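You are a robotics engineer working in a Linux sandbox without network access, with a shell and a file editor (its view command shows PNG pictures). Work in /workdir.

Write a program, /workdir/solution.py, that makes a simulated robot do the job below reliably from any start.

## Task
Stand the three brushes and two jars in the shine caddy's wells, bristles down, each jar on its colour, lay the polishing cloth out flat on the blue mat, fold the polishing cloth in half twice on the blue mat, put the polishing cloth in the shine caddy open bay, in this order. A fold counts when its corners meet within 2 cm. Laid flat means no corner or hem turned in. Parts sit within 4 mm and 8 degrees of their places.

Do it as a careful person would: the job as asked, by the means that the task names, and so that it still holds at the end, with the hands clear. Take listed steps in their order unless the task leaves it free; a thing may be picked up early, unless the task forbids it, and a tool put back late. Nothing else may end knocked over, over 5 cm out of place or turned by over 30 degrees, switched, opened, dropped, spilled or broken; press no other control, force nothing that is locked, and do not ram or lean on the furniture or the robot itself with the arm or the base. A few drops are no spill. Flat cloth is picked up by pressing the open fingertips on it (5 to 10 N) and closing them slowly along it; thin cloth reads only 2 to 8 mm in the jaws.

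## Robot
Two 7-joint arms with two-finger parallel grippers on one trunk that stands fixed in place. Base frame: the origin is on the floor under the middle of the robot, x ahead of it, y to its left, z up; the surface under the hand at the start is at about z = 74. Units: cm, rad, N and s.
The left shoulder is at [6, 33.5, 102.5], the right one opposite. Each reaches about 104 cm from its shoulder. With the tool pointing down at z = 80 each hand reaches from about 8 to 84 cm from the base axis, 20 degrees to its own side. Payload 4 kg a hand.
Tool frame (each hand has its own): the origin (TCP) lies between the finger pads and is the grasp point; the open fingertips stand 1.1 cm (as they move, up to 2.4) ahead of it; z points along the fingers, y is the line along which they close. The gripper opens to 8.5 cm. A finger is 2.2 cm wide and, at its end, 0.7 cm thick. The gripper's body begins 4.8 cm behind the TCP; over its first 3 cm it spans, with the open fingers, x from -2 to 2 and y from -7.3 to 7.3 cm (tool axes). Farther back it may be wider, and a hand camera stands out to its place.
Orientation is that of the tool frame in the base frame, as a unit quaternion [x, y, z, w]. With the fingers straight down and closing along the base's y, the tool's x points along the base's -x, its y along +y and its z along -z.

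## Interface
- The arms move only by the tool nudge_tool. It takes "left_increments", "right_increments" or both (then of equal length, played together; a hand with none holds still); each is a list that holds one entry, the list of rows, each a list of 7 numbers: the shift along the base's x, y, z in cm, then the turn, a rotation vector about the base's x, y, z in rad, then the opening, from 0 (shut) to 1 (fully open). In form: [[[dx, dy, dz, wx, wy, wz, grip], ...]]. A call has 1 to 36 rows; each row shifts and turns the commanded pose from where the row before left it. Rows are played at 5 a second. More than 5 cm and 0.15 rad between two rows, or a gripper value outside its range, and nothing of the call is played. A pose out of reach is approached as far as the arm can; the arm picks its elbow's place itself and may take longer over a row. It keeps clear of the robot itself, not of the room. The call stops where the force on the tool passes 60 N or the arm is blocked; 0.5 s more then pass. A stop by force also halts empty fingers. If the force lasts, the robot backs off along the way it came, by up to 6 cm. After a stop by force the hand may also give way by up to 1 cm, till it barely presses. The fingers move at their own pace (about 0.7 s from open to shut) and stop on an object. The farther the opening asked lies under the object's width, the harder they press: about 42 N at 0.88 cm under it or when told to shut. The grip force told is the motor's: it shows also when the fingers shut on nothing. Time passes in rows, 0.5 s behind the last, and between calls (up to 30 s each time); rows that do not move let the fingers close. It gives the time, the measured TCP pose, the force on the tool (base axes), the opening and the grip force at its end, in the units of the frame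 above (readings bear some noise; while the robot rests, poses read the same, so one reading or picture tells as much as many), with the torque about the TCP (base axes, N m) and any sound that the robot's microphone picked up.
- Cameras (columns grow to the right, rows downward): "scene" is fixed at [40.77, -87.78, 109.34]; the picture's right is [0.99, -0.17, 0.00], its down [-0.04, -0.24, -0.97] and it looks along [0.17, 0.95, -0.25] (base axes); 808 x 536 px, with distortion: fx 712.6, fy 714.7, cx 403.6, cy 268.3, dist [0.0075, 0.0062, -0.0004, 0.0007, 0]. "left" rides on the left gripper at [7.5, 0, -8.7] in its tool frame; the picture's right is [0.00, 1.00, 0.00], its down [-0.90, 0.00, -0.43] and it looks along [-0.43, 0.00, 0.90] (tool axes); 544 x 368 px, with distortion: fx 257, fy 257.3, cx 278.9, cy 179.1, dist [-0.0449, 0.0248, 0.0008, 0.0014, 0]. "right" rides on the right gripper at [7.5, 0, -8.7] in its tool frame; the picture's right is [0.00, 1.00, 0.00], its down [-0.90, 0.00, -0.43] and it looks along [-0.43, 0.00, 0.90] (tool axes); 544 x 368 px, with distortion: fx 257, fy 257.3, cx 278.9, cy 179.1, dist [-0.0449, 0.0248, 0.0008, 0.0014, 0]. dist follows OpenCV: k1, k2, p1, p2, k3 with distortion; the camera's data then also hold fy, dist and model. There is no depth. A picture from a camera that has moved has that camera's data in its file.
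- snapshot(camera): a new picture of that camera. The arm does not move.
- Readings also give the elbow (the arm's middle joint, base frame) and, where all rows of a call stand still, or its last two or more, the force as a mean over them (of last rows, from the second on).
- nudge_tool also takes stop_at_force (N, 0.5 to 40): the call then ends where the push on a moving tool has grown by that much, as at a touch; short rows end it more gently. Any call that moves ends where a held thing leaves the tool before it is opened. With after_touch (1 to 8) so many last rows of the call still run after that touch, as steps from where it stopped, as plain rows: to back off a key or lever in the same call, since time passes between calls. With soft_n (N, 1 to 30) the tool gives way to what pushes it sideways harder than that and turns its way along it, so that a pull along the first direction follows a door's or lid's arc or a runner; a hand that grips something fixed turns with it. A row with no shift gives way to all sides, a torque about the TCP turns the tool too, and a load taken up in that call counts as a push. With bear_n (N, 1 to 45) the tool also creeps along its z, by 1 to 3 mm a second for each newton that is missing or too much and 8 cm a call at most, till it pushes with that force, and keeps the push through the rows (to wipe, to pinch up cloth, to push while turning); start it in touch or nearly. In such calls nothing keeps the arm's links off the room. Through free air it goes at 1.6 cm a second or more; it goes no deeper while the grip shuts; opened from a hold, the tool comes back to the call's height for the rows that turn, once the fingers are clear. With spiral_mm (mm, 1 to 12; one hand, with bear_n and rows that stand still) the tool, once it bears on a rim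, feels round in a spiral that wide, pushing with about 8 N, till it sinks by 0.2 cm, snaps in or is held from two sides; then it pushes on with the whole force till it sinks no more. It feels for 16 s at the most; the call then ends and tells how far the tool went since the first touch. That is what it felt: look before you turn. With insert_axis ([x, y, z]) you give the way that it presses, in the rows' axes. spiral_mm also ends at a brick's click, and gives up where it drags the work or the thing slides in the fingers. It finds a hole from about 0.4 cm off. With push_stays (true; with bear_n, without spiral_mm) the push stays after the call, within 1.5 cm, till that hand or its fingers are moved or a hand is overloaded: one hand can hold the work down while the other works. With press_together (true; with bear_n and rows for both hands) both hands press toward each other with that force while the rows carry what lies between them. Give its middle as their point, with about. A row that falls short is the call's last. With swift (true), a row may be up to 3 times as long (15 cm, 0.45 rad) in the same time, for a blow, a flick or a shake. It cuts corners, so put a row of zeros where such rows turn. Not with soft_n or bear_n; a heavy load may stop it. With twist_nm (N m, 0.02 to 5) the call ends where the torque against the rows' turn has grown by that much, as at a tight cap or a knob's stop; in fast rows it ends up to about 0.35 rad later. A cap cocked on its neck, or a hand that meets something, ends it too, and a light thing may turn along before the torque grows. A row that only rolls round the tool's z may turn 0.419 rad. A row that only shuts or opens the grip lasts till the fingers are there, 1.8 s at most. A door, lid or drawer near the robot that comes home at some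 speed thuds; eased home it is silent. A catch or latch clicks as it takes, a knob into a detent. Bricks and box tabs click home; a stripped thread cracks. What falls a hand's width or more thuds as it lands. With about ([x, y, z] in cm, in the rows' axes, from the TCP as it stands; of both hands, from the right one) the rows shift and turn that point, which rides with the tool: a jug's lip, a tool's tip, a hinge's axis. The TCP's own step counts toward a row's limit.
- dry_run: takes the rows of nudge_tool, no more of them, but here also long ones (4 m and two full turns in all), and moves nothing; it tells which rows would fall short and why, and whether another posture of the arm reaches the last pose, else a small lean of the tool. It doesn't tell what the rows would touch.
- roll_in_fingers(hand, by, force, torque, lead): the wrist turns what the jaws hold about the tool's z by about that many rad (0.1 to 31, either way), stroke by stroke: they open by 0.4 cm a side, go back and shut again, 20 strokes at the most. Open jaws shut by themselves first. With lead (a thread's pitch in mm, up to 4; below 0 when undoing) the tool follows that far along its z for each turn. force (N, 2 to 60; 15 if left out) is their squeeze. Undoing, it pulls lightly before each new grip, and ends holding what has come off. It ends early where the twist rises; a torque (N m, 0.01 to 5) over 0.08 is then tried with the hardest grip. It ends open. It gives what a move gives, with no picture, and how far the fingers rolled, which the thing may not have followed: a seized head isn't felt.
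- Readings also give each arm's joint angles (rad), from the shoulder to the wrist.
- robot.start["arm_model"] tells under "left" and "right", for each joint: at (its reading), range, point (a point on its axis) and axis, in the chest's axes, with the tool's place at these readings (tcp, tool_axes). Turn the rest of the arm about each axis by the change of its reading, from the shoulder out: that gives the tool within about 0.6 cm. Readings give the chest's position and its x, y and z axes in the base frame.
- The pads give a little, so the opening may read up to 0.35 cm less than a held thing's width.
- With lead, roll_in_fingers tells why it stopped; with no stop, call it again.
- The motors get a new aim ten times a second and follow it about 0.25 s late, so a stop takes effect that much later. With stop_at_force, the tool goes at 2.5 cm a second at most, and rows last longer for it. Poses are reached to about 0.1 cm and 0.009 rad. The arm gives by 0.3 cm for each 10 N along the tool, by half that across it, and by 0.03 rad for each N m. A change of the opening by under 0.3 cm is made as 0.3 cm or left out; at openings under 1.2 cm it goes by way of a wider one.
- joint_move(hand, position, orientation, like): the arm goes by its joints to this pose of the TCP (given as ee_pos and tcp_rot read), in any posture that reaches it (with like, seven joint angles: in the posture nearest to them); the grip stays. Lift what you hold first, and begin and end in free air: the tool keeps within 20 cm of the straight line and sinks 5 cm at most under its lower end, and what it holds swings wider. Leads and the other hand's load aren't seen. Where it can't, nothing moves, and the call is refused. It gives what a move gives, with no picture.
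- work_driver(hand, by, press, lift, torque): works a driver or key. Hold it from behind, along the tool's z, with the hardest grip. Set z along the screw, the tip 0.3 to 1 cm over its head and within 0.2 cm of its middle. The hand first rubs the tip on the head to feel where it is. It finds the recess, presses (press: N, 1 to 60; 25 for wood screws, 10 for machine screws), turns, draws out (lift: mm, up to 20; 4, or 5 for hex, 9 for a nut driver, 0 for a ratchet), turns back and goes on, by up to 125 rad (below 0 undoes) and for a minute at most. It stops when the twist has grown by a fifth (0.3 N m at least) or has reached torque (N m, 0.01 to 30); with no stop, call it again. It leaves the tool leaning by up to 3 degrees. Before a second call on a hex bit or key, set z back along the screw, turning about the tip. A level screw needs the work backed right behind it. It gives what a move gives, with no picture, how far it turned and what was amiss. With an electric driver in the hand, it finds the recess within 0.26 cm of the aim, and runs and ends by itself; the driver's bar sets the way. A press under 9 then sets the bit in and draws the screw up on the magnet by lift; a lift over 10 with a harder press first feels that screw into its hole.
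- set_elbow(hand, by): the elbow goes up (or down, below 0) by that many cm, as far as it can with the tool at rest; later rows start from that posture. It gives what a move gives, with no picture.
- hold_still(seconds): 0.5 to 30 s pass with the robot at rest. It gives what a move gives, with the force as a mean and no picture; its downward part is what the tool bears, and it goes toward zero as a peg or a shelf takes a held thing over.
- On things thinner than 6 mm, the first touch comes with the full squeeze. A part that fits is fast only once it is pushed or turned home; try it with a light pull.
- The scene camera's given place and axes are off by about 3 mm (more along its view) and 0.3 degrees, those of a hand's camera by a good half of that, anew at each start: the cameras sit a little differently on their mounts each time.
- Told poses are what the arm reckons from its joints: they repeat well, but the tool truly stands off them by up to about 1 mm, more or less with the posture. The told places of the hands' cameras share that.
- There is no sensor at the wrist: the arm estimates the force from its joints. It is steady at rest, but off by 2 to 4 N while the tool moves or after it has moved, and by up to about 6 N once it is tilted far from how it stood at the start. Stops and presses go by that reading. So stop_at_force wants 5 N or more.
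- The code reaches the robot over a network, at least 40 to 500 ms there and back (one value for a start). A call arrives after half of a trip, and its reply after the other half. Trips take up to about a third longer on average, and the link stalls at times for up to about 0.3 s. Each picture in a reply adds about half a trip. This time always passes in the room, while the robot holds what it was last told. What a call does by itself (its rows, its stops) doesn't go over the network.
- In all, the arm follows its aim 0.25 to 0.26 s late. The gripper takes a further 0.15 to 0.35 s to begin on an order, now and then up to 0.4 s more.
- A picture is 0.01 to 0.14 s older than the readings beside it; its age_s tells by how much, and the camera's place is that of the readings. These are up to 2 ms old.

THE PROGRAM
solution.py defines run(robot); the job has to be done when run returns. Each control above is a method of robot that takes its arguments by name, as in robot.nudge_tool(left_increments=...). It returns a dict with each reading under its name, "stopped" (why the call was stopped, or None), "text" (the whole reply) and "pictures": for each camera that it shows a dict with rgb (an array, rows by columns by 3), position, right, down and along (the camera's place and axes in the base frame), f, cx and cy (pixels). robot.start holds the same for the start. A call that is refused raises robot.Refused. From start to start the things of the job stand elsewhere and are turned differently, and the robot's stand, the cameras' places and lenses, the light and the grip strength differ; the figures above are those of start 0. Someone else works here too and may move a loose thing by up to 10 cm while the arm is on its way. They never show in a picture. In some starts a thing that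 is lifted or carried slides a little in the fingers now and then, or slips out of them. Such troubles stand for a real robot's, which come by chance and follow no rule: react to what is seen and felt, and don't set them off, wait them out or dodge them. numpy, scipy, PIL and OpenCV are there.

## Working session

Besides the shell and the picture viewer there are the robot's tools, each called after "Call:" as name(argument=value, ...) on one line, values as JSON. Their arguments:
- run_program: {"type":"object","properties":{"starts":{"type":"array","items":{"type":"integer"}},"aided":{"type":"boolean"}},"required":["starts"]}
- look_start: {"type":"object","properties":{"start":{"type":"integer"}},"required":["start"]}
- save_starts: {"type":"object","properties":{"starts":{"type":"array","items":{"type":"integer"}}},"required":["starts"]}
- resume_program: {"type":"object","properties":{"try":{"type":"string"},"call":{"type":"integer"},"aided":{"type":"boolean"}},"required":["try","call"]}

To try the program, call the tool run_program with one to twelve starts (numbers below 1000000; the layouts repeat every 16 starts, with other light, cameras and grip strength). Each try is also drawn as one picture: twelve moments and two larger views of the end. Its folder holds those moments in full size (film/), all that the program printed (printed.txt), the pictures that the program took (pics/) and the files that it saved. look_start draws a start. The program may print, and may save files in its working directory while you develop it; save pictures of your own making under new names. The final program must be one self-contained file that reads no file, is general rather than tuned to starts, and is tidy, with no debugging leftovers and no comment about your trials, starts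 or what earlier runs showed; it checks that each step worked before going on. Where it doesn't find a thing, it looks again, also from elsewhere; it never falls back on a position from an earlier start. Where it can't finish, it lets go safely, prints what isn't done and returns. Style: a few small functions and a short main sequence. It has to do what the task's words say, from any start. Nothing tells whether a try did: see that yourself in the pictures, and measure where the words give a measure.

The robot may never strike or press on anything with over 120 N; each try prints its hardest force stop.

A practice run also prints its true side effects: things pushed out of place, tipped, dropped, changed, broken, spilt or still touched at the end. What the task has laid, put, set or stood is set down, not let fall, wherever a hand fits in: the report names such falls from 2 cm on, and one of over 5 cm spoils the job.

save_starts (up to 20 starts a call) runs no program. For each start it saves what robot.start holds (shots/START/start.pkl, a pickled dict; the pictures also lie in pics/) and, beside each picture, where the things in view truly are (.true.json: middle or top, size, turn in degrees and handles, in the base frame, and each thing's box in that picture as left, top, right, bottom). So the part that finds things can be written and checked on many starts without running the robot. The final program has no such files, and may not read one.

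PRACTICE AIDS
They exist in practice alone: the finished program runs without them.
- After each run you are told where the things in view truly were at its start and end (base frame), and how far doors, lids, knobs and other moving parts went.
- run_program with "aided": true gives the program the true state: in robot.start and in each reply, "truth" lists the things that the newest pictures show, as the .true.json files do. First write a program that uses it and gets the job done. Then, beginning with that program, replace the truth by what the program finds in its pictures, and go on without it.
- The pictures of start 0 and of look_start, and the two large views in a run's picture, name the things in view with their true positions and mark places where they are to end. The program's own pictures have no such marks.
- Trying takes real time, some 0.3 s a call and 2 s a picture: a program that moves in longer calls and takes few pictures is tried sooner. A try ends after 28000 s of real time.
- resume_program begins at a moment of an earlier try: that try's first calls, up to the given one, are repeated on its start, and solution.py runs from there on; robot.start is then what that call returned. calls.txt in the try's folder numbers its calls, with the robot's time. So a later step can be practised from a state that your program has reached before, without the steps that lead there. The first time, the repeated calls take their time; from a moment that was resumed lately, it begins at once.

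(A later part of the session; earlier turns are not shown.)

```bash
cd /workdir && cat src/vision.py && cat src/cloth.py
```

```text
# ---------------------------------------------------------------- pictures

def project(picture, points):
    """Pixel coordinates of points given in the base frame."""
    ray = np.asarray(points, float) - picture["position"]
    depth = np.maximum(ray @ picture["along"], 1e-3)
    x = np.clip(ray @ picture["right"] / depth, -2, 2)
    y = np.clip(ray @ picture["down"] / depth, -2, 2)
    k1, k2, p1, p2, k3 = picture["dist"]
    r2 = x * x + y * y
    gain = 1 + r2 * (k1 + r2 * (k2 + r2 * k3))
    u = x * gain + 2 * p1 * x * y + p2 * (r2 + 2 * x * x)
    v = y * gain + 2 * p2 * x * y + p1 * (r2 + 2 * y * y)
    return np.stack([picture["f"] * u + picture["cx"], picture["fy"] * v + picture["cy"]], -1)


def rays(picture, pixels):
    """Unit directions in the base frame of the lines of sight through the pixels."""
    lens = np.array([[picture["f"], 0, picture["cx"]], [0, picture["fy"], picture["cy"]], [0, 0, 1]])
    flat = cv2.undistortPoints(np.asarray(pixels, float).reshape(-1, 1, 2), lens, np.asarray(picture["dist"], float))
    sight = flat[:, 0] @ np.array([picture["right"], picture["down"]]) + picture["along"]
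    return sight / np.linalg.norm(sight, axis=1, keepdims=True)


def sample(picture, points):
    """Colours that the picture shows at a 2-D array of points; black outside it."""
    pixels = project(picture, points).astype(np.float32)
    return cv2.remap(picture["rgb"], pixels[..., 0], pixels[..., 1], cv2.INTER_LINEAR)


class Plan:
    """A picture redrawn as a map of the level plane at height z."""

    def __init__(self, picture, z, low, high, cell=0.1):
        self.low, self.cell = np.array(low, float), cell
        x, y = np.meshgrid(np.arange(low[0], high[0], cell), np.arange(low[1], high[1], cell))
        self.xy = np.dstack([x, y])
        self.rgb = sample(picture, np.dstack([x, y, np.full_like(x, z)]))

    def lookup(self, layer, spots):
        """The values of a layer of this map at spots given in cm."""
        cells = np.clip(np.round((spots - self.low) / self.cell).astype(int), 0, np.array(layer.shape[1::-1]) - 1)
        return layer[cells[..., 1], cells[..., 0]]

    def outlines(self, mask, least_area):
        """Outlines of the mask's patches in cm, the largest first."""
        mask = cv2.morphologyEx(mask.astype(np.uint8), cv2.MORPH_OPEN, np.ones((3, 3), np.uint8))
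        found = cv2.findContours(mask, cv2.RETR_EXTERNAL, cv2.CHAIN_APPROX_NONE)[0]
        found = [c[:, 0] * self.cell + self.low for c in found]
        return sorted((c for c in found if area(c) > least_area), key=area, reverse=True)


def area(outline):
    return cv2.contourArea(outline.astype(np.float32))


def disc(radius):
    return cv2.getStructuringElement(cv2.MORPH_ELLIPSE, (2 * radius + 1, 2 * radius + 1))


def channels(rgb):
    return cv2.split(cv2.GaussianBlur(rgb, (0, 0), 1.0).astype(np.float32) + 4)


def green(rgb):
    r, g, b = channels(rgb)
    return (g > 1.17 * r) & (g > 1.04 * b) & (g > 25)


def blue(rgb):
    r, g, b = channels(rgb)
    return (b > 1.45 * r) & (b > 1.2 * g) & (b > 40)



# ---------------------------------------------------------------- seeing the cloth

CLOTH_LONG, CLOTH_SHORT = 33.0, 25.7
ROUNDS = 12
LIMIT = [1e9]
DEEP = [True]
RING = np.array([heading(a) for a in range(0, 360, 4)])


class Mat:
    """The blue mat: the middle of its free part, the y of its left edge, and the x of its and the table's near edges."""

    def __init__(self, middle, left, near, edge):
        self.middle, self.left, self.near, self.edge = np.array(middle, float), left, near, edge

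    def above(self, ahead, aside, height):
        return at(self.middle + [ahead, aside], MAT + height)


class Cloth:
    """The cloth as one picture from above shows it."""

    def __init__(self, picture, mat, z=MAT + 0.15):
        self.plan = Plan(picture, z, mat.middle - [29, 42], (mat.middle[0] + 26, mat.left + 2))
        self.mask = green(self.plan.rgb)
        found = self.plan.outlines(self.mask, 8)
        if not found:
            raise Failed("the cloth is not in sight")
        self.outline, self.rims = found[0], np.vstack(found)

    def around(self, tips, radius):
        """Which points of a ring around each tip lie on the cloth."""
        return self.plan.lookup(self.mask, np.asarray(tips)[..., None, :] + radius * RING)

    def inward(self, tip):
        return unit(RING[self.around(tip, 3.0)].sum(0))

    def tip_along(self, way, near=None):
        """The farthest point along a direction, of the whole outline or of its part near a spot."""
        part = self.outline if near is None else self.rims[np.linalg.norm(self.rims - near, axis=1) < 4]
        if not len(part):
            raise Failed("the cloth's corner is not where it was")
        return part[np.argmax(part @ way)]

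    def corner(self, ahead, aside):
        return self.tip_along(np.array([ahead, aside], float))

    def creases(self):
        """A map of how much the shading changes near each spot of the cloth."""
        shade = np.log(cv2.GaussianBlur(self.plan.rgb[..., 1].astype(np.float32) + 10, (0, 0), 1.5))
        inner = cv2.erode(self.mask.astype(np.uint8), disc(5)).astype(np.float32)
        change = np.hypot(*np.gradient(shade, self.plan.cell)) * inner
        return cv2.GaussianBlur(change, (0, 0), 12) / (cv2.GaussianBlur(inner, (0, 0), 12) + 1e-3)

    def bluntness(self, tips):
        """How far the outline at each tip is from that of a square corner."""
        return sum(np.abs(self.around(tips, radius).mean(-1) - 0.26) for radius in (1.5, 3, 4.5))

    def distance(self, spots):
        return np.linalg.norm(np.asarray(spots)[:, None] - self.outline, axis=2).min(1)

    def across(self, ends):
        """The direction from the line between two tips into the cloth."""
        way = heading(bearing(ends["left"] - ends["right"]) + 90)
        return way * np.sign(way @ (self.outline.mean(0) - ends["left"]))

    def doubt(self, ends, length):
        """How unlike a bare hem of that length the outline between two tips is: a true one seldom scores over 3."""
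        tips = np.array([ends["left"], ends["right"]])
        spots = np.linspace(*tips, 14)
        blunt = self.bluntness(tips).sum()
        creased = self.plan.lookup(self.creases(), spots[1:-1] + 1.5 * self.across(ends)).mean()
        return 0.5 * abs(np.linalg.norm(tips[0] - tips[1]) - length) + 0.5 * self.distance(spots).max() + 3 * blunt + 8 * creased

    def frame(self):
        """Where straight lines along the four sides meet: far left, near left, near right and far right."""
        box = cv2.boxPoints(cv2.minAreaRect(self.outline.astype(np.float32)))
        box = sorted(box, key=lambda corner: bearing(corner - box.mean(0)) % 360)
        lines = []
        for start, end in zip(np.roll(box, 1, 0), box):
            along, aside = ((self.outline - (start + end) / 2) @ axes_of([0, 0, 0, bearing(end - start)]).T).T
            side = self.outline[(np.abs(along) < 0.38 * np.linalg.norm(end - start)) & (np.abs(aside) < 3.5)]
            dx, dy, x, y = cv2.fitLine((side if len(side) > 9 else np.array([start, end])).astype(np.float32), cv2.DIST_L1, 0, 0.01, 0.01)[:, 0]
            lines.append(np.cross([x, y, 1], [x + dx, y + dy, 1]))
        meetings = np.cross(lines, np.roll(lines, -1, 0))
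        return meetings[:, :2] / meetings[:, 2:]


def park(hand, mat):
    """Beside the mat, looking across it."""
    return [50, mat.middle[1] + 30 * SIDE[hand], 102], aim(-30 * SIDE[hand], 30), OPEN


def survey(arms, hand, spot, height=36):
    """A picture from above the spot with the fingers out of the way."""
    yaw = np.clip(bearing(spot - shoulder(hand)[:2]), -20, 20)
    reach(arms, {hand: (at(spot - 0.36 * height * heading(yaw), MAT + height), aim(yaw, 30), OPEN)})
    return arms.look(hand)


def table_edge(picture, near, y):
    """The x of the strongest step in colour in front of the mat."""
    plan = Plan(picture, TABLE, (near - 9, y - 15), (near - 1, y + 15))
    shade = np.log(cv2.GaussianBlur(plan.rgb, (0, 0), 1) + 10.0)
    return plan.xy[0, np.linalg.norm(np.median(shade[:, 4:] - shade[:, :-4], 0), axis=1).argmax() + 2, 0]


def find_mat(arms):
    for spot in ([70, 8], [66, 16], [66, -2]):
        picture = survey(arms, "left", np.array(spot, float))
        plan = Plan(picture, MAT, (42, -35), (100, 50), 0.2)
        for outline in plan.outlines(blue(plan.rgb), 300):
            size = np.ptp(outline, axis=0)
            print("mat", outline.min(0), outline.max(0))
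            if 33 < size[0] < 41 and 26 < size[1] < 41:
                side = outline[np.abs(outline[:, 1] - outline[:, 1].max()) < 3]
                right = max(outline[np.abs(outline[:, 0] - x) < 1][:, 1].min() for x in side[:, 0].min() + np.array([3, 8]))
                near, (far, left) = side[:, 0].min(), side.max(0)
                return Mat([(near + far) / 2, (left + right) / 2], left, near, table_edge(picture, near, spot[1]))
    raise Failed("the blue mat was not found")


def centre_cameras(arms, mat):
    """Corrects each hand camera's sideways place so that it sees the jaws on either side of the TCP."""
    reach(arms, {hand: (mat.above(-11, 9 * SIDE[hand], 14), aim(0, 25), 3) for hand in HANDS}, rest=1)
    across = np.arange(0.7, 2.3, 0.01)
    for hand in HANDS:
        picture, edges = arms.look(hand), []
        for side in (1, -1):
            grid = [[x, side * y, tip_ahead(3) - 0.1] for x in np.arange(-0.7, 0.8, 0.1) for y in across]
            shade = np.log(sample(picture, (arms.tcp(hand) + arms.turn[hand].apply(grid)).reshape(15, -1, 3)).max(2) + 12.0).mean(0)
            edges.append(side * across[5 + np.argmax(shade[:-10] - shade[10:])])
        print("## jaws", edges)
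        arms.camera_shift[hand] -= np.mean(edges)


def look_at_cloth(arms, mat):
    if any(arms.twisted(hand) for hand in HANDS):
        arms.move({hand: (at(arms.place[hand][:2] + [0, 12 * SIDE[hand]], 102),) for hand in HANDS})
        for hand in filter(arms.twisted, HANDS):
            arms.untwist(hand, *park(hand, mat)[:2])
    reach(arms, {"right": park("right", mat)})
    return Cloth(survey(arms, "left", mat.middle), mat)


# ---------------------------------------------------------------- handling the cloth

def reach(arms, *legs, **options):
    """A move that is finished with raised elbows if the arms fall short, and that must not lose the cloth."""
    if not arms.move(*legs, **options) and arms.fell_short():
        arms.raise_elbows()
        if not arms.move(legs[-1], **options) and arms.fell_short():
            raise Failed("the hands cannot get there")
    if any(arms.gap[hand] == 0 and not holds_cloth(arms, hand) for hand in HANDS):
        raise Failed("the cloth slipped out of the fingers")


def holds_cloth(arms, hand, least=0.05):
    return arms.gap[hand] == 0 and arms.width(hand) > least


def fingertips(arms, hand):
    return arms.tcp(hand) + tip_ahead(0) * arms.turn[hand].apply(UP)


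def tips_at(point, turn):
    """The pose that puts the shut fingertips at the point."""
    return point - tip_ahead(0) * turn.apply(UP), turn


def tcp_over(spot, turn, gap):
    """TCP at which the lowest part of the fingertips meets the mat at the spot."""
    across, along = turn.apply([1, 0, 0]), turn.apply(UP)
    place = at(spot, MAT) - tip_ahead(gap) * along + 1.1 * np.clip(across[2] / 0.4, -1, 1) * across
    place[2] = MAT - tip_ahead(gap) * along[2] + 1.1 * abs(across[2])
    return place


def touch(arms, hand, spot, turn, gap, height=1.2):
    """Lowers the open fingertips on to the spot from this height."""
    place = tcp_over(spot, turn, gap)
    reach(arms, {hand: (place + height * UP, turn, gap)})
    reach(arms, {hand: (place - 0.8 * UP,)}, step=0.3, stop_at_force=5)
    print("   touch", round(arms.tcp(hand)[2] - place[2], 2))


def pinch(arms, hand, spot, turn, gap=3.2, press=0.2, height=1.2, least=0.05):
    """Presses the open fingertips on the cloth and closes them along it; True if they hold enough of it."""
    touch(arms, hand, spot, turn, gap, height)
    arms.move({hand: (arms.place[hand] - press * UP,)}, {hand: (None, None, 0)}, rest=1)
    arms.move({hand: (arms.place[hand] + (0.5 + press) * UP,)})
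    print("## w", hand[0], arms.width(hand))
    if not holds_cloth(arms, hand, least):
        arms.move({hand: (None, None, gap)}, {hand: (arms.place[hand] + 2 * UP,)})
    return holds_cloth(arms, hand)


def sweep(arms, hand, outward, gap):
    """Works the jaws to the opening with the inner fingertip at rest, so that the outer one slides along the cloth."""
    start, place, along = arms.gap[hand], arms.place[hand], arms.turn[hand].apply(UP)
    gaps = np.linspace(max(start, 1.3), gap, int(abs(gap - start) / 0.5))
    arms.move(*[{hand: (place + at((each - start) / 2 * outward, 0) + (tip_ahead(start) - tip_ahead(each)) * along, None, each)}
                for each in gaps], rest=1)


def unpinch(arms, hand, outward):
    """Sets the pinched ridge down and draws it flat as the fingers open."""
    yaw, lean, _ = angles(arms.turn[hand])
    reach(arms, {hand: tips_at(fingertips(arms, hand), aim(yaw, lean))})
    arms.move({hand: (arms.place[hand] - 3.5 * UP,)}, step=0.4, stop_at_force=5)
    sweep(arms, hand, outward, 4.2)
    reach(arms, {hand: (arms.place[hand] + 4 * UP,)}, {hand: (arms.place[hand] + [-4, 10 * SIDE[hand], 14],)})


def let_go(arms, hands, gap=4.5):
    """Opens the fingers and draws them back, up and outwards."""
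    arms.move({hand: (None, None, gap) for hand in hands}, rest=1)
    back = {hand: arms.place[hand] - 4 * arms.turn[hand].apply(UP) + UP for hand in hands}
    reach(arms, {hand: (back[hand],) for hand in hands}, {hand: (back[hand] + [-3, 5 * SIDE[hand], 10],) for hand in hands})


def pinch_turn(hand, spot, inward):
    """A turn of the tool that reaches the spot and closes about across the inward direction."""
    options = []
    for yaw in SIDE[hand] * np.arange(-95, 60, 5):
        lean = least_lean(hand, [at(spot + 4 * unit(spot - shoulder(hand)[:2]), MAT + 8)], yaw, 18)
        if lean is not None:
            options.append((lean + 0.7 * abs(wrap(yaw - bearing(inward), 180)) + 0.1 * abs(yaw + 20 * SIDE[hand]), yaw, lean))
    if not options:
        raise Failed("the cloth lies out of reach")
    return aim(*min(options)[1:])


def take(arms, hand, mat, tip, inward, turn, grips):
    """Looks at a tip of the cloth from close by and tries the grips, each an offset from it and an opening."""
    for least, (offset, gap) in zip((0.145, 0.145, 0.05), grips):
        reach(arms, {hand: (tcp_over(tip + offset, turn, gap) + 3 * UP - 7 * turn.apply(UP), turn, gap)})
        tip = Cloth(arms.look(hand), mat).tip_along(-inward, tip)
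        print("   tip", tip.round(1), inward.round(2), angles(turn).round())
        if pinch(arms, hand, tip + offset, turn, gap, 0.15, 3.5, least):
            return
    raise Failed("the cloth could not be pinched")


def take_tip(arms, hand, mat, cloth, tip):
    """Pinches a tip of the cloth from its two sides."""
< truncated lines 323-329 >
...es the fingers flat."""
    along, across = unit(ends[OTHER[hand]] - ends[hand]), cloth.across(ends)
    turn, inset = (aim(bearing(along), 25), 0.9) if along[0] > -0.7 else (aim(bearing(-along), 40), 2.0)
    grips = [(inset * along + 0.3 * across, 3.0), ((inset + 0.3) * along + 0.9 * across, 3.4), ((inset + 0.7) * along + 2 * across, 4.0)]
    if DEEP[0]: grips = [((inset + 0.3 * k) * along + (2.0 + 0.3 * k) * across, 2.8 + 0.4 * k) for k in range(3)]
    take(arms, hand, mat, ends[hand], unit(along + across), turn, grips)


def pair(centre, span, left, right, line=90):
    """Both hands with the given turns, their fingertips this far apart along a line through the centre."""
    half = at(span / 2 * heading(line), 0)
    return {"left": tips_at(centre + half, left), "right": tips_at(centre - half, right)}


def abreast(centre, span, lean, toe_in=25):
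    """The hands side by side, leaning away from the robot."""
    return pair(centre, span, aim(-toe_in, lean), aim(toe_in, lean))


def facing(centre, span, tilt, lean=25, line=90):
    """The hands side by side with their pads in one plane, which is tilted away from the robot."""
    return pair(centre, span, aim(line - 180, lean, tilt), aim(line, lean, -tilt), line)


def in_line(centre, span, tilt):
    """The left hand beyond the right one, which is tilted to the left to make room for it."""
    return pair(centre, span, aim(0, 42), aim(0, 25, tilt), 0)


def held_span(arms):
    return np.linalg.norm(fingertips(arms, "left") - fingertips(arms, "right"))


def stretch(arms, pose, full, slack=33):
    """Lifts the cloth to a pose, given as a function of the span, and draws it out; the span that is just slack."""
    span = np.clip(held_span(arms), 12, min(full, slack))
    reach(arms, {hand: (arms.place[hand] + 6 * UP,) for hand in HANDS}, pose(span), step=3)
    if span < full - 0.3:
        reach(arms, pose(full), step=0.4, stop_at_force=5)
    return held_span(arms) - (1.0 if arms.reading["stopped"] else 0)


def set_down(arms, mat):
    """Lays whatever the hands still hold on the mat and opens them."""
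    holders = [hand for hand in HANDS if holds_cloth(arms, hand)][:1]
    others = [hand for hand in HANDS if hand not in holders]
    arms.move({hand: (None, None, 4.5) for hand in others}, rest=1)
    arms.move({hand: (at(arms.place[hand][:2] + [-3, 6 * SIDE[hand]], max(arms.place[hand][2], MAT + 20)),) for hand in others})
    for hand in holders:
        if arms.place[hand][2] > MAT + 9:
            arms.move({hand: (mat.above(-19, 0, 36), aim(-30 * SIDE[hand], 35))}, {hand: (mat.above(4, 0, 12),)}, {hand: (mat.above(4, 0, 4),)}, step=2)
        arms.move({hand: (None, None, 4.5)}, rest=1)
        arms.move({hand: (at(arms.place[hand], MAT + 20),)})


# ---------------------------------------------------------------- laying the cloth out

def lay_sideways(arms, mat, span):
    """Lets the cloth hang from the long edge held and draws it over the mat from left to right."""
    ahead, left = span / 2 - 14.5, mat.left - mat.middle[1]
    reach(arms, in_line(mat.above(ahead, left - 3, 29), span, 40), step=3)
    reach(arms, in_line(mat.above(ahead, left, 27), span, 40), ease=True, rest=3)
    mark(arms, f"hanging {span:.1f}")
    if DEEP[0]:
        reach(arms, in_line(mat.above(ahead, left, 22.5), span, 40), in_line(mat.above(ahead, left - 4, 21), span, 35),
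              in_line(mat.above(ahead, -6.5, 4), span, 25), in_line(mat.above(ahead, -8.8, 2.6), span, 20), step=1.5)
        for hand in HANDS:
            unpinch(arms, hand, heading(-90))
        return
    reach(arms, in_line(mat.above(ahead, left, 23.5), span, 40), in_line(mat.above(ahead, left - 4, 22), span, 35),
          in_line(mat.above(ahead, -7.5, 3.5), span, 25), in_line(mat.above(ahead, -10.5, 1.2), span, 20), step=1.5)
    let_go(arms, HANDS, 2.6)


def lay_towards(arms, mat, span):
    """Lets the cloth hang from the short edge held and draws it over the mat, towards the robot."""
    reach(arms, facing(mat.above(18.5, 0, 35), span, 52), ease=True, rest=3, step=3)
    mark(arms, f"hanging {span:.1f}")
    if DEEP[0]:
        reach(arms, facing(mat.above(18.5, 0, 30), span, 51), facing(mat.above(14.5, 0, 28.5), span, 46),
              facing(mat.above(0, 0, 14.5), span, 28), facing(mat.above(-11, 0, 4), span, 10),
              facing(mat.above(-13.4, 0, 2.4), span, 0), step=1.5)
        for hand in HANDS:
            unpinch(arms, hand, heading(180))
        return
    reach(arms, facing(mat.above(18.5, 0, 31), span, 51), facing(mat.above(14.5, 0, 29.5), span, 46),
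          facing(mat.above(0, 0, 15.5), span, 28), facing(mat.above(-12, 0, 3.5), span, 10),
          facing(mat.above(-15.6, 0, 1.0), span, 10), step=1.5)
    let_go(arms, HANDS, 3)


def take_neatest_corner(arms, mat, cloth, tried):
    """Pinches the tip that looks most like a lone corner and has not been tried; the hand that holds it."""
    tips = cloth.outline[::3]
    flaws = cloth.bluntness(tips) + cloth.plan.lookup(cloth.creases(), tips) + 0.1 * (tips[:, 0] - mat.middle[0] - 14).clip(0)
    tip = next((tip for tip in tips[np.argsort(flaws)] if apart(tip, tried, 4)), tips[0])
    tried.append(tip)
    hand = "left" if tip[1] > mat.middle[1] - 4 else "right"
    reach(arms, {OTHER[hand]: park(OTHER[hand], mat)})
    take_tip(arms, hand, mat, cloth, tip)
    return hand


def trail(arms, hand, mat):
    """Lets the cloth hang from one hand and draws it over the mat, so that its lowest corner trails; the way drawn."""
    side = SIDE[hand]
    reach(arms, {hand: (at(arms.place[hand], max(arms.place[hand][2], MAT + 17)),), OTHER[hand]: park(OTHER[hand], mat)})
    reach(arms, {hand: (mat.above(-13, -8 * side, 45), aim(-45 * side, 45))}, ease=True, rest=4)
    reach(arms, {hand: (mat.above(-8, -5 * side, 38),)}, {hand: (mat.above(16, 9 * side, 16), aim(-40 * side, 42))}, step=2)
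    return unit([29, 17 * side])


def take_diagonal(arms, mat, holder):
    """From one tip in a hand to two opposite corners, one in each hand; the span between them."""
    for _ in range(4):
        way, taker = trail(arms, holder, mat), OTHER[holder]
        yaw = -45 * SIDE[taker]
        reach(arms, {taker: (mat.above(-7, 0, 24) - at(8 * heading(yaw), 0), aim(yaw, 28), OPEN)})
        cloth = Cloth(arms.look(taker), mat)
        tip = cloth.tip_along(-way)
        length = np.linalg.norm(fingertips(arms, holder) - at(tip, MAT))
        mark(arms, f"trailed {length:.1f}")
        take_tip(arms, taker, mat, cloth, tip)
        span = stretch(arms, lambda span: abreast(mat.above(2, 0, 25), span, 40), 37)
        mark(arms, f"diagonal {span:.1f}")
        if span > 34.8:
            break
        arms.move({holder: (None, None, 4.0)}, rest=1)
        holder = taker
    else:
        raise Failed("the cloth does not open")
    return span


def take_short_edge(arms, mat, span):
    """Lays the cloth down from its diagonal and moves one hand to the corner that is nearer to the other hand."""
    reach(arms, abreast(mat.above(15, 0, 22), span - 1, 42), ease=True, rest=2)
    reach(arms, abreast(mat.above(11, 0, 17), span - 1, 42), abreast(mat.above(-3, 0, 7), span - 2, 42),
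          abreast(mat.above(-13, 0, 3), min(span - 2, 33), 45), step=2)
    mark(arms, "laid diagonal")
    tip = max((Cloth(arms.look(hand), mat).corner(1, 0) for hand in HANDS), key=lambda tip: tip[0])
    free = "right" if tip[1] > mat.middle[1] else "left"
    let_go(arms, [free])
    cloth = Cloth(survey(arms, free, mat.middle + [0, 3 * SIDE[free]], 26), mat)
    take_tip(arms, free, mat, cloth, cloth.tip_along(heading(0), tip))
    mark(arms, "took corner")


def open_up(arms, mat, cloth, tried):
    """Works the hands to the ends of a short edge and draws the cloth over the mat, away from the robot."""
    take_short_edge(arms, mat, take_diagonal(arms, mat, take_neatest_corner(arms, mat, cloth, tried)))
    span = stretch(arms, lambda span: abreast(mat.above(-6, 0, 36), span, 40), 33, 18)
    mark(arms, f"edge {span:.1f}")
    reach(arms, abreast(mat.above(-19, 0, 35), span, 20), ease=True, rest=4)
    reach(arms, abreast(mat.above(-19, 0, 31.5), span, 20), abreast(mat.above(-15, 0, 30), span, 20),
          abreast(mat.above(-2, 0, 18), span, 35, 15), abreast(mat.above(11, 0, 5.5), span, 35, 0),
          abreast(mat.above(14.5, 0, 1.8), span, 38, 0), step=1.5)
    let_go(arms, HANDS)


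def lay_by_near_hem(arms, mat, cloth, ends):
    for hand in HANDS:
        take_hem_end(arms, hand, mat, cloth, ends)
    mark(arms, f"took near {held_span(arms):.1f}")
    lay_towards(arms, mat, stretch(arms, lambda span: facing(mat.above(-5, 0, 36), span, 20), CLOTH_SHORT - 4.7 - 0.5 * DEEP[0]))


def lay_by_side_hem(arms, mat, cloth, ends):
    reach(arms, {"left": park("left", mat)})
    take_hem_end(arms, "right", mat, cloth, ends)
    reach(arms, {"right": tips_at(fingertips(arms, "right") + [0, 0, 3.5], aim(0, 25, 40))})
    take_hem_end(arms, "left", mat, cloth, ends)
    mark(arms, f"took side {held_span(arms):.1f}")
    lay_sideways(arms, mat, stretch(arms, lambda span: in_line(mat.above(0, 6, 28), span, 40), CLOTH_LONG - 4.2 - 0.7 * DEEP[0]))


def sides_of(frame):
    return np.linalg.norm(frame - np.roll(frame, -1, 0), axis=1)


def flaw(cloth):
    """How far the outline is from that of the whole cloth lying lengthwise, in cm; under 1 it lies flat."""
    frame = cloth.frame()
    dents = cloth.distance(np.vstack(np.linspace(frame, np.roll(frame, -1, 0), 12)[2:-2]))
    short = [CLOTH_LONG - 0.3, CLOTH_SHORT - 0.2] * 2 - sides_of(frame)
    print("## flaw", frame.mean(0).round(1), sides_of(frame).round(1), cloth.distance(frame).round(1), dents.max().round(1), round(area(cloth.outline)))
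    return max(short.max(), 1.25 * cloth.distance(frame).max(), 1.25 * dents.max(), 20 * (1 - area(cloth.outline) / (CLOTH_LONG * CLOTH_SHORT)))


def smooth_corner(arms, hand, mat, corner, edges):
    """Pins the cloth with one fingertip and strokes its corner outwards with the other."""
    outward = unit(edges.sum(0))
    yaw = wrap(bearing(outward) + 90, 180)
    turn = aim(yaw, least_lean(hand, [at(corner, MAT + 7)], yaw) or 0, 2 * np.sign(heading(yaw + 90) @ outward))
    reach(arms, {hand: (tcp_over(corner, turn, 6) + 5 * UP - 4 * turn.apply(UP), turn, 7)})
    print("## hand corner")
    cloth = Cloth(arms.look(hand), mat)
    corner = np.linalg.solve(edges, [cloth.tip_along(edge, corner) @ edge for edge in edges])
    reach(arms, {hand: (tcp_over(corner - 5 * outward, turn, 1.3) + 4 * UP, turn, 1.3)})
    touch(arms, hand, corner - 5 * outward, turn, 1.3, 1.6)
    sweep(arms, hand, outward, 6.4)
    print("## swept", arms.force(hand))
    reach(arms, {hand: (arms.place[hand] + 9 * UP,)})


def smooth_corners(arms, mat, cloth):
    frame = cloth.frame()
    arms.raise_elbows()
    for hand, indices in (("left", (0, 1)), ("right", (3, 2))):
        reach(arms, {OTHER[hand]: park(OTHER[hand], mat)})
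        for index in indices:
            smooth_corner(arms, hand, mat, frame[index], np.array([unit(frame[index] - frame[other]) for other in (index - 1, index - 3)]))


def straighten(arms, mat, cloth):
    """Draws a skewed cloth's shorter diagonal out and slides it to the middle of the mat; False if there is no need."""
    frame = cloth.frame()
    skew = np.linalg.norm(frame[0] - frame[2]) - np.linalg.norm(frame[1] - frame[3])
    axes = axes_of([0, 0, 0, bearing(frame[0] + frame[3] - frame[1] - frame[2])])
    print("## skew", round(skew, 1), (frame.mean(0) - mat.middle).round(1), round(bearing(axes[0])))
    if abs(skew) < 0.6 and np.all(np.abs(frame - mat.middle) < [18, mat.left - mat.middle[1] - 0.5]) and abs(axes[0, 1]) < 0.06:
        return False
    ends = dict(zip(HANDS, frame[[1, 3]] if skew > 0 else frame[[0, 2]]))
    way = unit(ends["left"] - ends["right"])
    spots = {hand: ends[hand] - 4.5 * SIDE[hand] * way for hand in HANDS}
    goals = {hand: mat.middle + axes @ (spots[hand] + SIDE[hand] * way * abs(skew) / 2 - frame.mean(0)) for hand in HANDS}
    turns = {hand: aim(0, least_lean(hand, [at(ends[hand], MAT + 7), at(goals[hand], MAT + 7)], 0, 5) or 50) for hand in HANDS}
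    reach(arms, {hand: (tcp_over(spots[hand], turns[hand], 0.1) + 6 * UP, turns[hand], 0.1) for hand in HANDS})
    for hand in HANDS:
        touch(arms, hand, spots[hand], turns[hand], 0.1)
    reach(arms, {hand: (arms.place[hand] + at(goals[hand] - spots[hand], -0.1),) for hand in HANDS}, step=0.4, rest=1)
    reach(arms, {hand: (arms.place[hand] + 8 * UP,) for hand in HANDS})
    return True


def neaten(arms, mat, cloth):
    """Smooths and straightens a cloth that lies open; the cloth as it then lies."""
    smooth_corners(arms, mat, cloth)
    for _ in range(3):
        cloth = see(arms, mat, "ironed")
        if flaw(cloth) > 1.8 or not straighten(arms, mat, cloth):
            return cloth
    return see(arms, mat, "ironed")


def best_hem(cloth, mat, stale):
    """The name and the ends of the barest hem within reach, leaving out the stale ones."""
    ends = {"near": {"left": cloth.corner(-1, 1), "right": cloth.corner(-1, -1)},
            "left": {"left": cloth.corner(1, 1), "right": cloth.corner(-1, 1)},
            "right": {"left": cloth.corner(1, -1), "right": cloth.corner(-1, -1)}}
    doubts = {name: cloth.doubt(tips, CLOTH_SHORT - 0.4 if name == "near" else CLOTH_LONG - 0.5) for name, tips in ends.items()}
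    print("## doubts", *np.round(list(doubts.values()), 1), stale)
    bare = [name for name, tips in ends.items() if name not in stale and doubts[name] < 4.2 and tips["right"][0] < mat.middle[0] - 5
            and abs(wrap(bearing(tips["left"] - tips["right"]) - 90 * (name == "near"))) < 35]
    name = min(bare, key=doubts.get, default=None)
    return name, ends.get(name)


def spread(arms, mat):
    """Lifts and lays out the cloth until it lies flat with its long sides pointing away from the robot."""
    tried, stale, hem, before = [], [], None, 0
    for attempt in range(ROUNDS):
        if arms.reading["time_s"] > LIMIT[0]: break
        try:
            cloth = see(arms, mat, "round")
            if flaw(cloth) < 2.8:
                cloth = neaten(arms, mat, cloth)
                if flaw(cloth) < 1:
                    return cloth
            share = area(cloth.outline) / (CLOTH_LONG * CLOTH_SHORT)
            stale = ["right"] if share > 0.92 else [] if not hem or share > before + 0.05 else [hem] + stale * (share < 0.88)
            (hem, ends), before = best_hem(cloth, mat, stale), share
            print(f"## DO {hem}")
            arms.raise_elbows()
            if hem:
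                (lay_by_near_hem if hem == "near" else lay_by_side_hem)(arms, mat, cloth, ends)
            else:
                open_up(arms, mat, cloth, tried)
        except Failed as trouble:
            print("## trouble", trouble)
            set_down(arms, mat)
    see(arms, mat, "last")
    raise Failed("the cloth could not be laid flat")
```

```bash
cd /workdir && cat dev/cloth_v7.py | sed -n 1,500p
```

```text
# ---------------------------------------------------------------- seeing the cloth

CLOTH_LONG, CLOTH_SHORT = 33.0, 25.7
ROUNDS = 6
RING = np.array([heading(a) for a in range(0, 360, 4)])


class Mat:
    """The blue mat: the middle of its free part and the y of its left edge."""

    def __init__(self, middle, left):
        self.middle, self.left = np.array(middle, float), left

    def above(self, ahead, aside, height):
        return at(self.middle + [ahead, aside], MAT + height)


class Cloth:
    """The cloth as one picture from above shows it."""

    def __init__(self, picture, mat, z=MAT + 0.15):
        self.plan = Plan(picture, z, mat.middle - [24, 42], (mat.middle[0] + 26, mat.left + 2))
        self.mask = green(self.plan.rgb)
        found = self.plan.outlines(self.mask, 8)
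        if not found:
            raise Failed("the cloth is not in sight")
        self.outline, self.rims = found[0], np.vstack(found)

    def around(self, tips, radius):
        """Which points of a ring around each tip lie on the cloth."""
        return self.plan.lookup(self.mask, np.asarray(tips)[..., None, :] + radius * RING)

    def inward(self, tip):
        return unit(RING[self.around(tip, 3.0)].sum(0))

    def tip_along(self, way, near=None):
        """The farthest point along a direction, of the whole outline or of its part near a spot."""
        part = self.outline if near is None else self.rims[np.linalg.norm(self.rims - near, axis=1) < 4]
        if not len(part):
            raise Failed("the cloth's corner is not where it was")
        return part[np.argmax(part @ way)]

    def corner(self, ahead, aside):
        return self.tip_along(np.array([ahead, aside], float))

    def creases(self):
        """A map of how much the shading changes near each spot of the cloth."""
        shade = np.log(cv2.GaussianBlur(self.plan.rgb[..., 1].astype(np.float32) + 10, (0, 0), 1.5))
        inner = cv2.erode(self.mask.astype(np.uint8), disc(5)).astype(np.float32)
        change = np.hypot(*np.gradient(shade, self.plan.cell)) * inner
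        return cv2.GaussianBlur(change, (0, 0), 12) / (cv2.GaussianBlur(inner, (0, 0), 12) + 1e-3)

    def bluntness(self, tips):
        """How far the outline at each tip is from that of a square corner."""
        return sum(np.abs(self.around(tips, radius).mean(-1) - 0.26) for radius in (1.5, 3, 4.5))

    def distance(self, spots):
        return np.linalg.norm(np.asarray(spots)[:, None] - self.outline, axis=2).min(1)

    def across(self, ends):
        """The direction from the line between two tips into the cloth."""
        way = heading(bearing(ends["left"] - ends["right"]) + 90)
        return way * np.sign(way @ (self.outline.mean(0) - ends["left"]))

    def doubt(self, ends, length):
        """How unlike a bare hem of that length the outline between two tips is: a true one seldom scores over 3."""
        tips = np.array([ends["left"], ends["right"]])
        spots = np.linspace(*tips, 14)
        blunt = self.bluntness(tips).sum()
        creased = self.plan.lookup(self.creases(), spots[1:-1] + 1.5 * self.across(ends)).mean()
        return 0.5 * abs(np.linalg.norm(tips[0] - tips[1]) - length) + 0.5 * self.distance(spots).max() + 3 * blunt + 8 * creased

    def frame(self):
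        """Where straight lines along the four sides meet: far left, near left, near right and far right."""
        box = cv2.boxPoints(cv2.minAreaRect(self.outline.astype(np.float32)))
        box = sorted(box, key=lambda corner: bearing(corner - box.mean(0)) % 360)
        lines = []
        for start, end in zip(np.roll(box, 1, 0), box):
            along, aside = ((self.outline - (start + end) / 2) @ axes_of([0, 0, 0, bearing(end - start)]).T).T
            side = self.outline[(np.abs(along) < 0.38 * np.linalg.norm(end - start)) & (np.abs(aside) < 3.5)]
            dx, dy, x, y = cv2.fitLine((side if len(side) > 9 else np.array([start, end])).astype(np.float32), cv2.DIST_L1, 0, 0.01, 0.01)[:, 0]
            lines.append(np.cross([x, y, 1], [x + dx, y + dy, 1]))
        meetings = np.cross(lines, np.roll(lines, -1, 0))
        return meetings[:, :2] / meetings[:, 2:]


def park(hand, mat):
    """Beside the mat, looking across it."""
    return [50, mat.middle[1] + 30 * SIDE[hand], 102], aim(-30 * SIDE[hand], 30), OPEN


def survey(arms, hand, spot, height=36):
    """A picture from above the spot with the fingers out of the way."""
    yaw = np.clip(bearing(spot - shoulder(hand)[:2]), -20, 20)
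    reach(arms, {hand: (at(spot - 0.36 * height * heading(yaw), MAT + height), aim(yaw, 30), OPEN)})
    return arms.look(hand)


def find_mat(arms):
    for spot in ([70, 8], [66, 16], [66, -2]):
        plan = Plan(survey(arms, "left", np.array(spot, float)), MAT, (42, -35), (100, 50), 0.2)
        for outline in plan.outlines(blue(plan.rgb), 300):
            size = np.ptp(outline, axis=0)
            print("mat", outline.min(0), outline.max(0))
            if 33 < size[0] < 41 and 26 < size[1] < 41:
                side = outline[np.abs(outline[:, 1] - outline[:, 1].max()) < 3]
                right = max(outline[np.abs(outline[:, 0] - x) < 1][:, 1].min() for x in side[:, 0].min() + np.array([3, 8]))
                return Mat([(side[:, 0].min() + side[:, 0].max()) / 2, (side[:, 1].max() + right) / 2], side[:, 1].max())
    raise Failed("the blue mat was not found")


def centre_cameras(arms, mat):
    """Corrects each hand camera's sideways place so that it sees the jaws on either side of the TCP."""
    reach(arms, {hand: (mat.above(-11, 9 * SIDE[hand], 14), aim(0, 25), 3) for hand in HANDS}, rest=1)
    across = np.arange(0.7, 2.3, 0.01)
    for hand in HANDS:
        picture, edges = arms.look(hand), []
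        for side in (1, -1):
            grid = [[x, side * y, tip_ahead(3) - 0.1] for x in np.arange(-0.7, 0.8, 0.1) for y in across]
            shade = np.log(sample(picture, (arms.tcp(hand) + arms.turn[hand].apply(grid)).reshape(15, -1, 3)).max(2) + 12.0).mean(0)
            edges.append(side * across[5 + np.argmax(shade[:-10] - shade[10:])])
        print("## jaws", edges)
        arms.camera_shift[hand] -= np.mean(edges)


def look_at_cloth(arms, mat):
    for hand in HANDS:
        arms.untwist(hand, *park(hand, mat)[:2])
    reach(arms, {"right": park("right", mat)})
    return Cloth(survey(arms, "left", mat.middle), mat)


# ---------------------------------------------------------------- handling the cloth

def reach(arms, *legs, **options):
    """A move that is finished with raised elbows if the arms fall short, and that must not lose the cloth."""
    if not arms.move(*legs, **options) and arms.fell_short():
        arms.raise_elbows()
        if not arms.move(legs[-1], **options) and arms.fell_short():
            raise Failed("the hands cannot get there")
    if any(arms.gap[hand] == 0 and not holds_cloth(arms, hand) for hand in HANDS):
        raise Failed("the cloth slipped out of the fingers")


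def holds_cloth(arms, hand, least=0.05):
    return arms.gap[hand] == 0 and arms.width(hand) > least


def fingertips(arms, hand):
    return arms.tcp(hand) + tip_ahead(0) * arms.turn[hand].apply(UP)


def tips_at(point, turn):
    """The pose that puts the shut fingertips at the point."""
    return point - tip_ahead(0) * turn.apply(UP), turn


def tcp_over(spot, turn, gap):
    """TCP at which the lowest part of the fingertips meets the mat at the spot."""
    across, along = turn.apply([1, 0, 0]), turn.apply(UP)
    place = at(spot, MAT) - tip_ahead(gap) * along + 1.1 * np.clip(across[2] / 0.4, -1, 1) * across
    place[2] = MAT - tip_ahead(gap) * along[2] + 1.1 * abs(across[2])
    return place


def touch(arms, hand, spot, turn, gap, height=1.2):
    """Lowers the open fingertips on to the spot from this height."""
    place = tcp_over(spot, turn, gap)
    reach(arms, {hand: (place + height * UP, turn, gap)})
    reach(arms, {hand: (place - 0.8 * UP,)}, step=0.3, stop_at_force=5)
    print("   touch", round(arms.tcp(hand)[2] - place[2], 2))


def pinch(arms, hand, spot, turn, gap=3.2, press=0.2, height=1.2, least=0.05):
    """Presses the open fingertips on the cloth and closes them along it; True if they hold enough of it."""
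    touch(arms, hand, spot, turn, gap, height)
    arms.move({hand: (arms.place[hand] - press * UP,)}, {hand: (None, None, 0)}, rest=1)
    arms.move({hand: (arms.place[hand] + (0.5 + press) * UP,)})
    print("## w", hand[0], arms.width(hand))
    if not holds_cloth(arms, hand, least):
        arms.move({hand: (None, None, gap)}, {hand: (arms.place[hand] + 2 * UP,)})
    return holds_cloth(arms, hand)


def let_go(arms, hands, gap=4.5):
    """Opens the fingers and draws them back, up and outwards."""
    arms.move({hand: (None, None, gap) for hand in hands}, rest=1)
    back = {hand: arms.place[hand] - 4 * arms.turn[hand].apply(UP) + UP for hand in hands}
    reach(arms, {hand: (back[hand],) for hand in hands}, {hand: (back[hand] + [-3, 5 * SIDE[hand], 10],) for hand in hands})


def pinch_turn(hand, spot, inward):
    """A turn of the tool that reaches the spot and closes about across the inward direction."""
    options = []
    for yaw in SIDE[hand] * np.arange(-95, 60, 5):
        lean = least_lean(hand, [at(spot + 4 * unit(spot - shoulder(hand)[:2]), MAT + 8)], yaw, 18)
        if lean is not None:
            options.append((lean + 0.7 * abs(wrap(yaw - bearing(inward), 180)) + 0.1 * abs(yaw + 20 * SIDE[hand]), yaw, lean))
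    if not options:
        raise Failed("the cloth lies out of reach")
    return aim(*min(options)[1:])


def take(arms, hand, mat, tip, inward, turn, grips):
    """Looks at a tip of the cloth from close by and tries the grips, each an offset from it and an opening."""
    for least, (offset, gap) in zip((0.145, 0.145, 0.05), grips):
        reach(arms, {hand: (tcp_over(tip + offset, turn, gap) + 3 * UP - 7 * turn.apply(UP), turn, gap)})
        tip = Cloth(arms.look(hand), mat).tip_along(-inward, tip)
        print("   tip", tip.round(1), inward.round(2), angles(turn).round())
        if pinch(arms, hand, tip + offset, turn, gap, 0.15, 3.5, least):
            return
    raise Failed("the cloth could not be pinched")


def take_tip(arms, hand, mat, cloth, tip):
    """Pinches a tip of the cloth from its two sides."""
    inward = cloth.inward(tip)
    arms.raise_elbows([hand])
    take(arms, hand, mat, tip, inward, pinch_turn(hand, tip, inward), [(1.3 * inward, 3.2), (1.7 * inward, 3.6), (2.2 * inward, 4.2)])


def take_hem_end(arms, hand, mat, cloth, ends):
    """Pinches across a hem at one of its ends, so that the cloth leaves the fingers flat."""
    along, across = unit(ends[OTHER[hand]] - ends[hand]), cloth.across(ends)
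    turn, inset = (aim(bearing(along), 25), 0.9) if along[0] > -0.7 else (aim(bearing(-along), 40), 2.0)
    grips = [(inset * along + 0.3 * across, 3.0), ((inset + 0.3) * along + 0.9 * across, 3.4), ((inset + 0.7) * along + 2 * across, 4.0)]
    take(arms, hand, mat, ends[hand], unit(along + across), turn, grips)


def pair(centre, span, left, right, line=90):
    """Both hands with the given turns, their fingertips this far apart along a line through the centre."""
    half = at(span / 2 * heading(line), 0)
    return {"left": tips_at(centre + half, left), "right": tips_at(centre - half, right)}


def abreast(centre, span, lean, toe_in=25):
    """The hands side by side, leaning away from the robot."""
    return pair(centre, span, aim(-toe_in, lean), aim(toe_in, lean))


def facing(centre, span, tilt, lean=25, line=90):
    """The hands side by side with their pads in one plane, which is tilted away from the robot."""
    return pair(centre, span, aim(line - 180, lean, tilt), aim(line, lean, -tilt), line)


def in_line(centre, span, tilt):
    """The left hand beyond the right one, which is tilted to the left to make room for it."""
    return pair(centre, span, aim(0, 42), aim(0, 25, tilt), 0)


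def held_span(arms):
    return np.linalg.norm(fingertips(arms, "left") - fingertips(arms, "right"))


def stretch(arms, pose, full, slack=33):
    """Lifts the cloth to a pose, given as a function of the span, and draws it out; the span that is just slack."""
    span = np.clip(held_span(arms), 12, min(full, slack))
    reach(arms, {hand: (arms.place[hand] + 6 * UP,) for hand in HANDS}, pose(span), step=3)
    if span < full - 0.3:
        reach(arms, pose(full), step=0.4, stop_at_force=5)
    return held_span(arms) - (1.0 if arms.reading["stopped"] else 0)


def pat(arms, paths, floor=MAT):
    """Each hand presses its shut fingertips straight down on its spots, one after the other."""
    turns = {hand: aim(0, least_lean(hand, [at(spot, MAT + 8) for spot in spots], 0, 5) or 50) for hand, spots in paths.items()}

    def over(index, height):
        return {hand: (tcp_over(spots[index], turns[hand], 0) + (floor - MAT + height) * UP, turns[hand], 0.1)
                for hand, spots in paths.items()}

    reach(arms, over(0, 8))
    count = len(next(iter(paths.values())))
    reach(arms, *[over(index, height) for index in range(count) for height in (2.2, -0.1, -0.1, 2.2)], over(-1, 8), step=0.9)


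def set_down(arms, mat):
    """Lays whatever the hands still hold on the mat and opens them."""
    holders = [hand for hand in HANDS if holds_cloth(arms, hand)][:1]
    others = [hand for hand in HANDS if hand not in holders]
    arms.move({hand: (None, None, 4.5) for hand in others}, rest=1)
    arms.move({hand: (at(arms.place[hand][:2] + [-3, 6 * SIDE[hand]], max(arms.place[hand][2], MAT + 20)),) for hand in others})
    for hand in holders:
        if arms.place[hand][2] > MAT + 9:
            arms.move({hand: (mat.above(-19, 0, 36), aim(-30 * SIDE[hand], 35))}, {hand: (mat.above(4, 0, 12),)}, {hand: (mat.above(4, 0, 4),)}, step=2)
        arms.move({hand: (None, None, 4.5)}, rest=1)
        arms.move({hand: (at(arms.place[hand], MAT + 20),)})


# ---------------------------------------------------------------- laying the cloth out

def lay_sideways(arms, mat, span):
    """Lets the cloth hang from the long edge held and draws it over the mat from left to right."""
    ahead, left = span / 2 - 14.5, mat.left - mat.middle[1]
    reach(arms, in_line(mat.above(ahead, left - 3, 29), span, 40), step=3)
    reach(arms, in_line(mat.above(ahead, left, 27), span, 40), ease=True, rest=3)
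    mark(arms, f"hanging {span:.1f}")
    reach(arms, in_line(mat.above(ahead, left, 23.5), span, 40), in_line(mat.above(ahead, left - 4, 22), span, 35),
          in_line(mat.above(ahead, -7.5, 3.5), span, 25), in_line(mat.above(ahead, -10.5, 1.2), span, 20), step=1.5)
    let_go(arms, HANDS, 2.6)


def lay_towards(arms, mat, span):
    """Lets the cloth hang from the short edge held and draws it over the mat, towards the robot."""
    reach(arms, facing(mat.above(18.5, 0, 35), span, 52), ease=True, rest=3, step=3)
    mark(arms, f"hanging {span:.1f}")
    reach(arms, facing(mat.above(18.5, 0, 31), span, 51), facing(mat.above(14.5, 0, 29.5), span, 46),
          facing(mat.above(0, 0, 15.5), span, 28), facing(mat.above(-12, 0, 3.5), span, 10),
          facing(mat.above(-15.6, 0, 1.0), span, 10), step=1.5)
    let_go(arms, HANDS, 3)


def take_neatest_corner(arms, mat, cloth, tried):
    """Pinches the tip that looks most like a lone corner and has not been tried; the hand that holds it."""
    tips = cloth.outline[::3]
    flaws = cloth.bluntness(tips) + cloth.plan.lookup(cloth.creases(), tips) + 0.1 * (tips[:, 0] - mat.middle[0] - 14).clip(0)
    tip = next((tip for tip in tips[np.argsort(flaws)] if apart(tip, tried, 4)), tips[0])
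    tried.append(tip)
    hand = "left" if tip[1] > mat.middle[1] - 4 else "right"
    reach(arms, {OTHER[hand]: park(OTHER[hand], mat)})
    take_tip(arms, hand, mat, cloth, tip)
    return hand


def trail(arms, hand, mat):
    """Lets the cloth hang from one hand and draws it over the mat, so that its lowest corner trails; the way drawn."""
    side = SIDE[hand]
    reach(arms, {hand: (at(arms.place[hand], max(arms.place[hand][2], MAT + 17)),), OTHER[hand]: park(OTHER[hand], mat)})
    reach(arms, {hand: (mat.above(-13, -8 * side, 45), aim(-45 * side, 45))}, ease=True, rest=4)
    reach(arms, {hand: (mat.above(-8, -5 * side, 38),)}, {hand: (mat.above(16, 9 * side, 16), aim(-40 * side, 42))}, step=2)
    return unit([29, 17 * side])


def take_diagonal(arms, mat, holder):
    """From one tip in a hand to two opposite corners, one in each hand; the span between them."""
    for _ in range(4):
        way, taker = trail(arms, holder, mat), OTHER[holder]
        yaw = -45 * SIDE[taker]
        reach(arms, {taker: (mat.above(-7, 0, 24) - at(8 * heading(yaw), 0), aim(yaw, 28), OPEN)})
        cloth = Cloth(arms.look(taker), mat)
        tip = cloth.tip_along(-way)
        length = np.linalg.norm(fingertips(arms, holder) - at(tip, MAT))
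        mark(arms, f"trailed {length:.1f}")
        take_tip(arms, taker, mat, cloth, tip)
        span = stretch(arms, lambda span: abreast(mat.above(2, 0, 25), span, 40), 43)
        mark(arms, f"diagonal {span:.1f}")
        if span > 34.8:
            break
        arms.move({holder: (None, None, 4.0)}, rest=1)
        holder = taker
    else:
        raise Failed("the cloth does not open")
    return span


def take_short_edge(arms, mat, span):
    """Lays the cloth down from its diagonal and moves one hand to the corner that is nearer to the other hand."""
    reach(arms, abreast(mat.above(15, 0, 22), span - 1, 42), ease=True, rest=2)
    reach(arms, abreast(mat.above(11, 0, 17), span - 1, 42), abreast(mat.above(-3, 0, 7), span - 2, 42),
          abreast(mat.above(-13, 0, 3), min(span - 2, 33), 45), step=2)
    mark(arms, "laid diagonal")
    tip = max((Cloth(arms.look(hand), mat).corner(1, 0) for hand in HANDS), key=lambda tip: tip[0])
    free = "right" if tip[1] > mat.middle[1] else "left"
    let_go(arms, [free])
    cloth = Cloth(survey(arms, free, mat.middle + [0, 3 * SIDE[free]], 26), mat)
    take_tip(arms, free, mat, cloth, cloth.tip_along(heading(0), tip))
    mark(arms, "took corner")


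def open_up(arms, mat, cloth, tried):
    """Works the hands to the ends of a short edge and draws the cloth over the mat, away from the robot."""
    take_short_edge(arms, mat, take_diagonal(arms, mat, take_neatest_corner(arms, mat, cloth, tried)))
    span = stretch(arms, lambda span: abreast(mat.above(-6, 0, 36), span, 40), 33, 18)
    mark(arms, f"edge {span:.1f}")
    reach(arms, abreast(mat.above(-19, 0, 35), span, 20), ease=True, rest=4)
    reach(arms, abreast(mat.above(-19, 0, 31.5), span, 20), abreast(mat.above(-15, 0, 30), span, 20),
          abreast(mat.above(-2, 0, 18), span, 35, 15), abreast(mat.above(11, 0, 5.5), span, 35, 0),
          abreast(mat.above(14.5, 0, 1.8), span, 38, 0), step=1.5)
    let_go(arms, HANDS)


def lay_by_near_hem(arms, mat, cloth, ends):
    for hand in HANDS:
        take_hem_end(arms, hand, mat, cloth, ends)
    mark(arms, f"took near {held_span(arms):.1f}")
    lay_towards(arms, mat, stretch(arms, lambda span: facing(mat.above(-5, 0, 36), span, 20), CLOTH_SHORT - 4.7))


def lay_by_side_hem(arms, mat, cloth, ends):
    reach(arms, {"left": park("left", mat)})
    take_hem_end(arms, "right", mat, cloth, ends)
    reach(arms, {"right": tips_at(fingertips(arms, "right") + [0, 0, 3.5], aim(0, 25, 40))})
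    take_hem_end(arms, "left", mat, cloth, ends)
    mark(arms, f"took side {held_span(arms):.1f}")
    lay_sideways(arms, mat, stretch(arms, lambda span: in_line(mat.above(0, 6, 28), span, 40), CLOTH_LONG - 4.2))


def lies_flat(cloth, mat, slack=1.0):
    """Whether the outline is that of the whole cloth, with straight sides and all corners, lengthwise on the mat."""
    frame = cloth.frame()
    sides = np.linalg.norm(frame - np.roll(frame, -1, 0), axis=1)
    dents = cloth.distance(np.vstack(np.linspace(frame, np.roll(frame, -1, 0), 12)[2:-2]))
    beyond = np.abs(frame - mat.middle) - [18.5, mat.left - mat.middle[1]]
    if slack == 1: print("## flat?", frame.mean(0).round(1), sides.round(1), cloth.distance(frame).round(1), dents.max().round(1), beyond.max().round(1), round(area(cloth.outline)))
    return (np.all(sides > np.array([CLOTH_LONG, CLOTH_SHORT] * 2) - slack * np.array([1.4, 0.9] * 2)) and beyond.max() < 1.0
            and cloth.distance(frame).max() < 1.2 * slack and dents.max() < 0.8 * slack
            and area(cloth.outline) > (1 - 0.06 * slack) * CLOTH_LONG * CLOTH_SHORT)


def press_corners(arms, cloth):
    frame = cloth.frame()
    paths = [[corner + depth * unit(np.sign(frame.mean(0) - corner)) for depth in (3.6, 2.2, 0.8)] for corner in frame]
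    pat(arms, {"left": paths[0], "right": paths[3]})
    pat(arms, {"left": paths[1], "right": paths[2]})


def best_hem(cloth, mat, stale):
    """The name and the ends of the barest hem within reach, leaving out the stale ones."""
    ends = {"near": {"left": cloth.corner(-1, 1), "right": cloth.corner(-1, -1)},
            "left": {"left": cloth.corner(1, 1), "right": cloth.corner(-1, 1)},
            "right": {"left": cloth.corner(1, -1), "right": cloth.corner(-1, -1)}}
    doubts = {name: cloth.doubt(tips, CLOTH_SHORT - 0.4 if name == "near" else CLOTH_LONG - 0.5) for name, tips in ends.items()}
    print("## doubts", *np.round(list(doubts.values()), 1), stale)
    bare = [name for name, tips in ends.items() if name not in stale and doubts[name] < 4.2 and tips["right"][0] < mat.middle[0] - 5
            and abs(wrap(bearing(tips["left"] - tips["right"]) - 90 * (name == "near"))) < 35]
    name = min(bare, key=doubts.get, default=None)
    return name, ends.get(name)


def spread(arms, mat):
    """Lifts and lays out the cloth until it lies flat with its long sides pointing away from the robot."""
    tried, stale, hem, before = [], [], None, 0
    for _ in range(ROUNDS):
        try:
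            cloth = look_at_cloth(arms, mat)
            mark(arms, "look")
            if lies_flat(cloth, mat, 2.2):
                print("## STEP pat"); lies_flat(cloth, mat)
                press_corners(arms, cloth)
                cloth = look_at_cloth(arms, mat)
                mark(arms, "look")
            if lies_flat(cloth, mat):
                print("## STEP flat")
                return cloth
            share = area(cloth.outline) / (CLOTH_LONG * CLOTH_SHORT)
            stale = [] if not hem or share > before + 0.05 else [hem] + stale * (share < 0.88)
            (hem, ends), before = best_hem(cloth, mat, stale), share
            print(f"## STEP {hem}")
            arms.raise_elbows()
            if hem:
                (lay_by_near_hem if hem == "near" else lay_by_side_hem)(arms, mat, cloth, ends)
            else:
                open_up(arms, mat, cloth, tried)
        except Failed as trouble:
            print("## trouble", trouble)
            set_down(arms, mat)
    cloth = look_at_cloth(arms, mat); mark(arms, "look"); lies_flat(cloth, mat)
    raise Failed("the cloth could not be laid flat")
```

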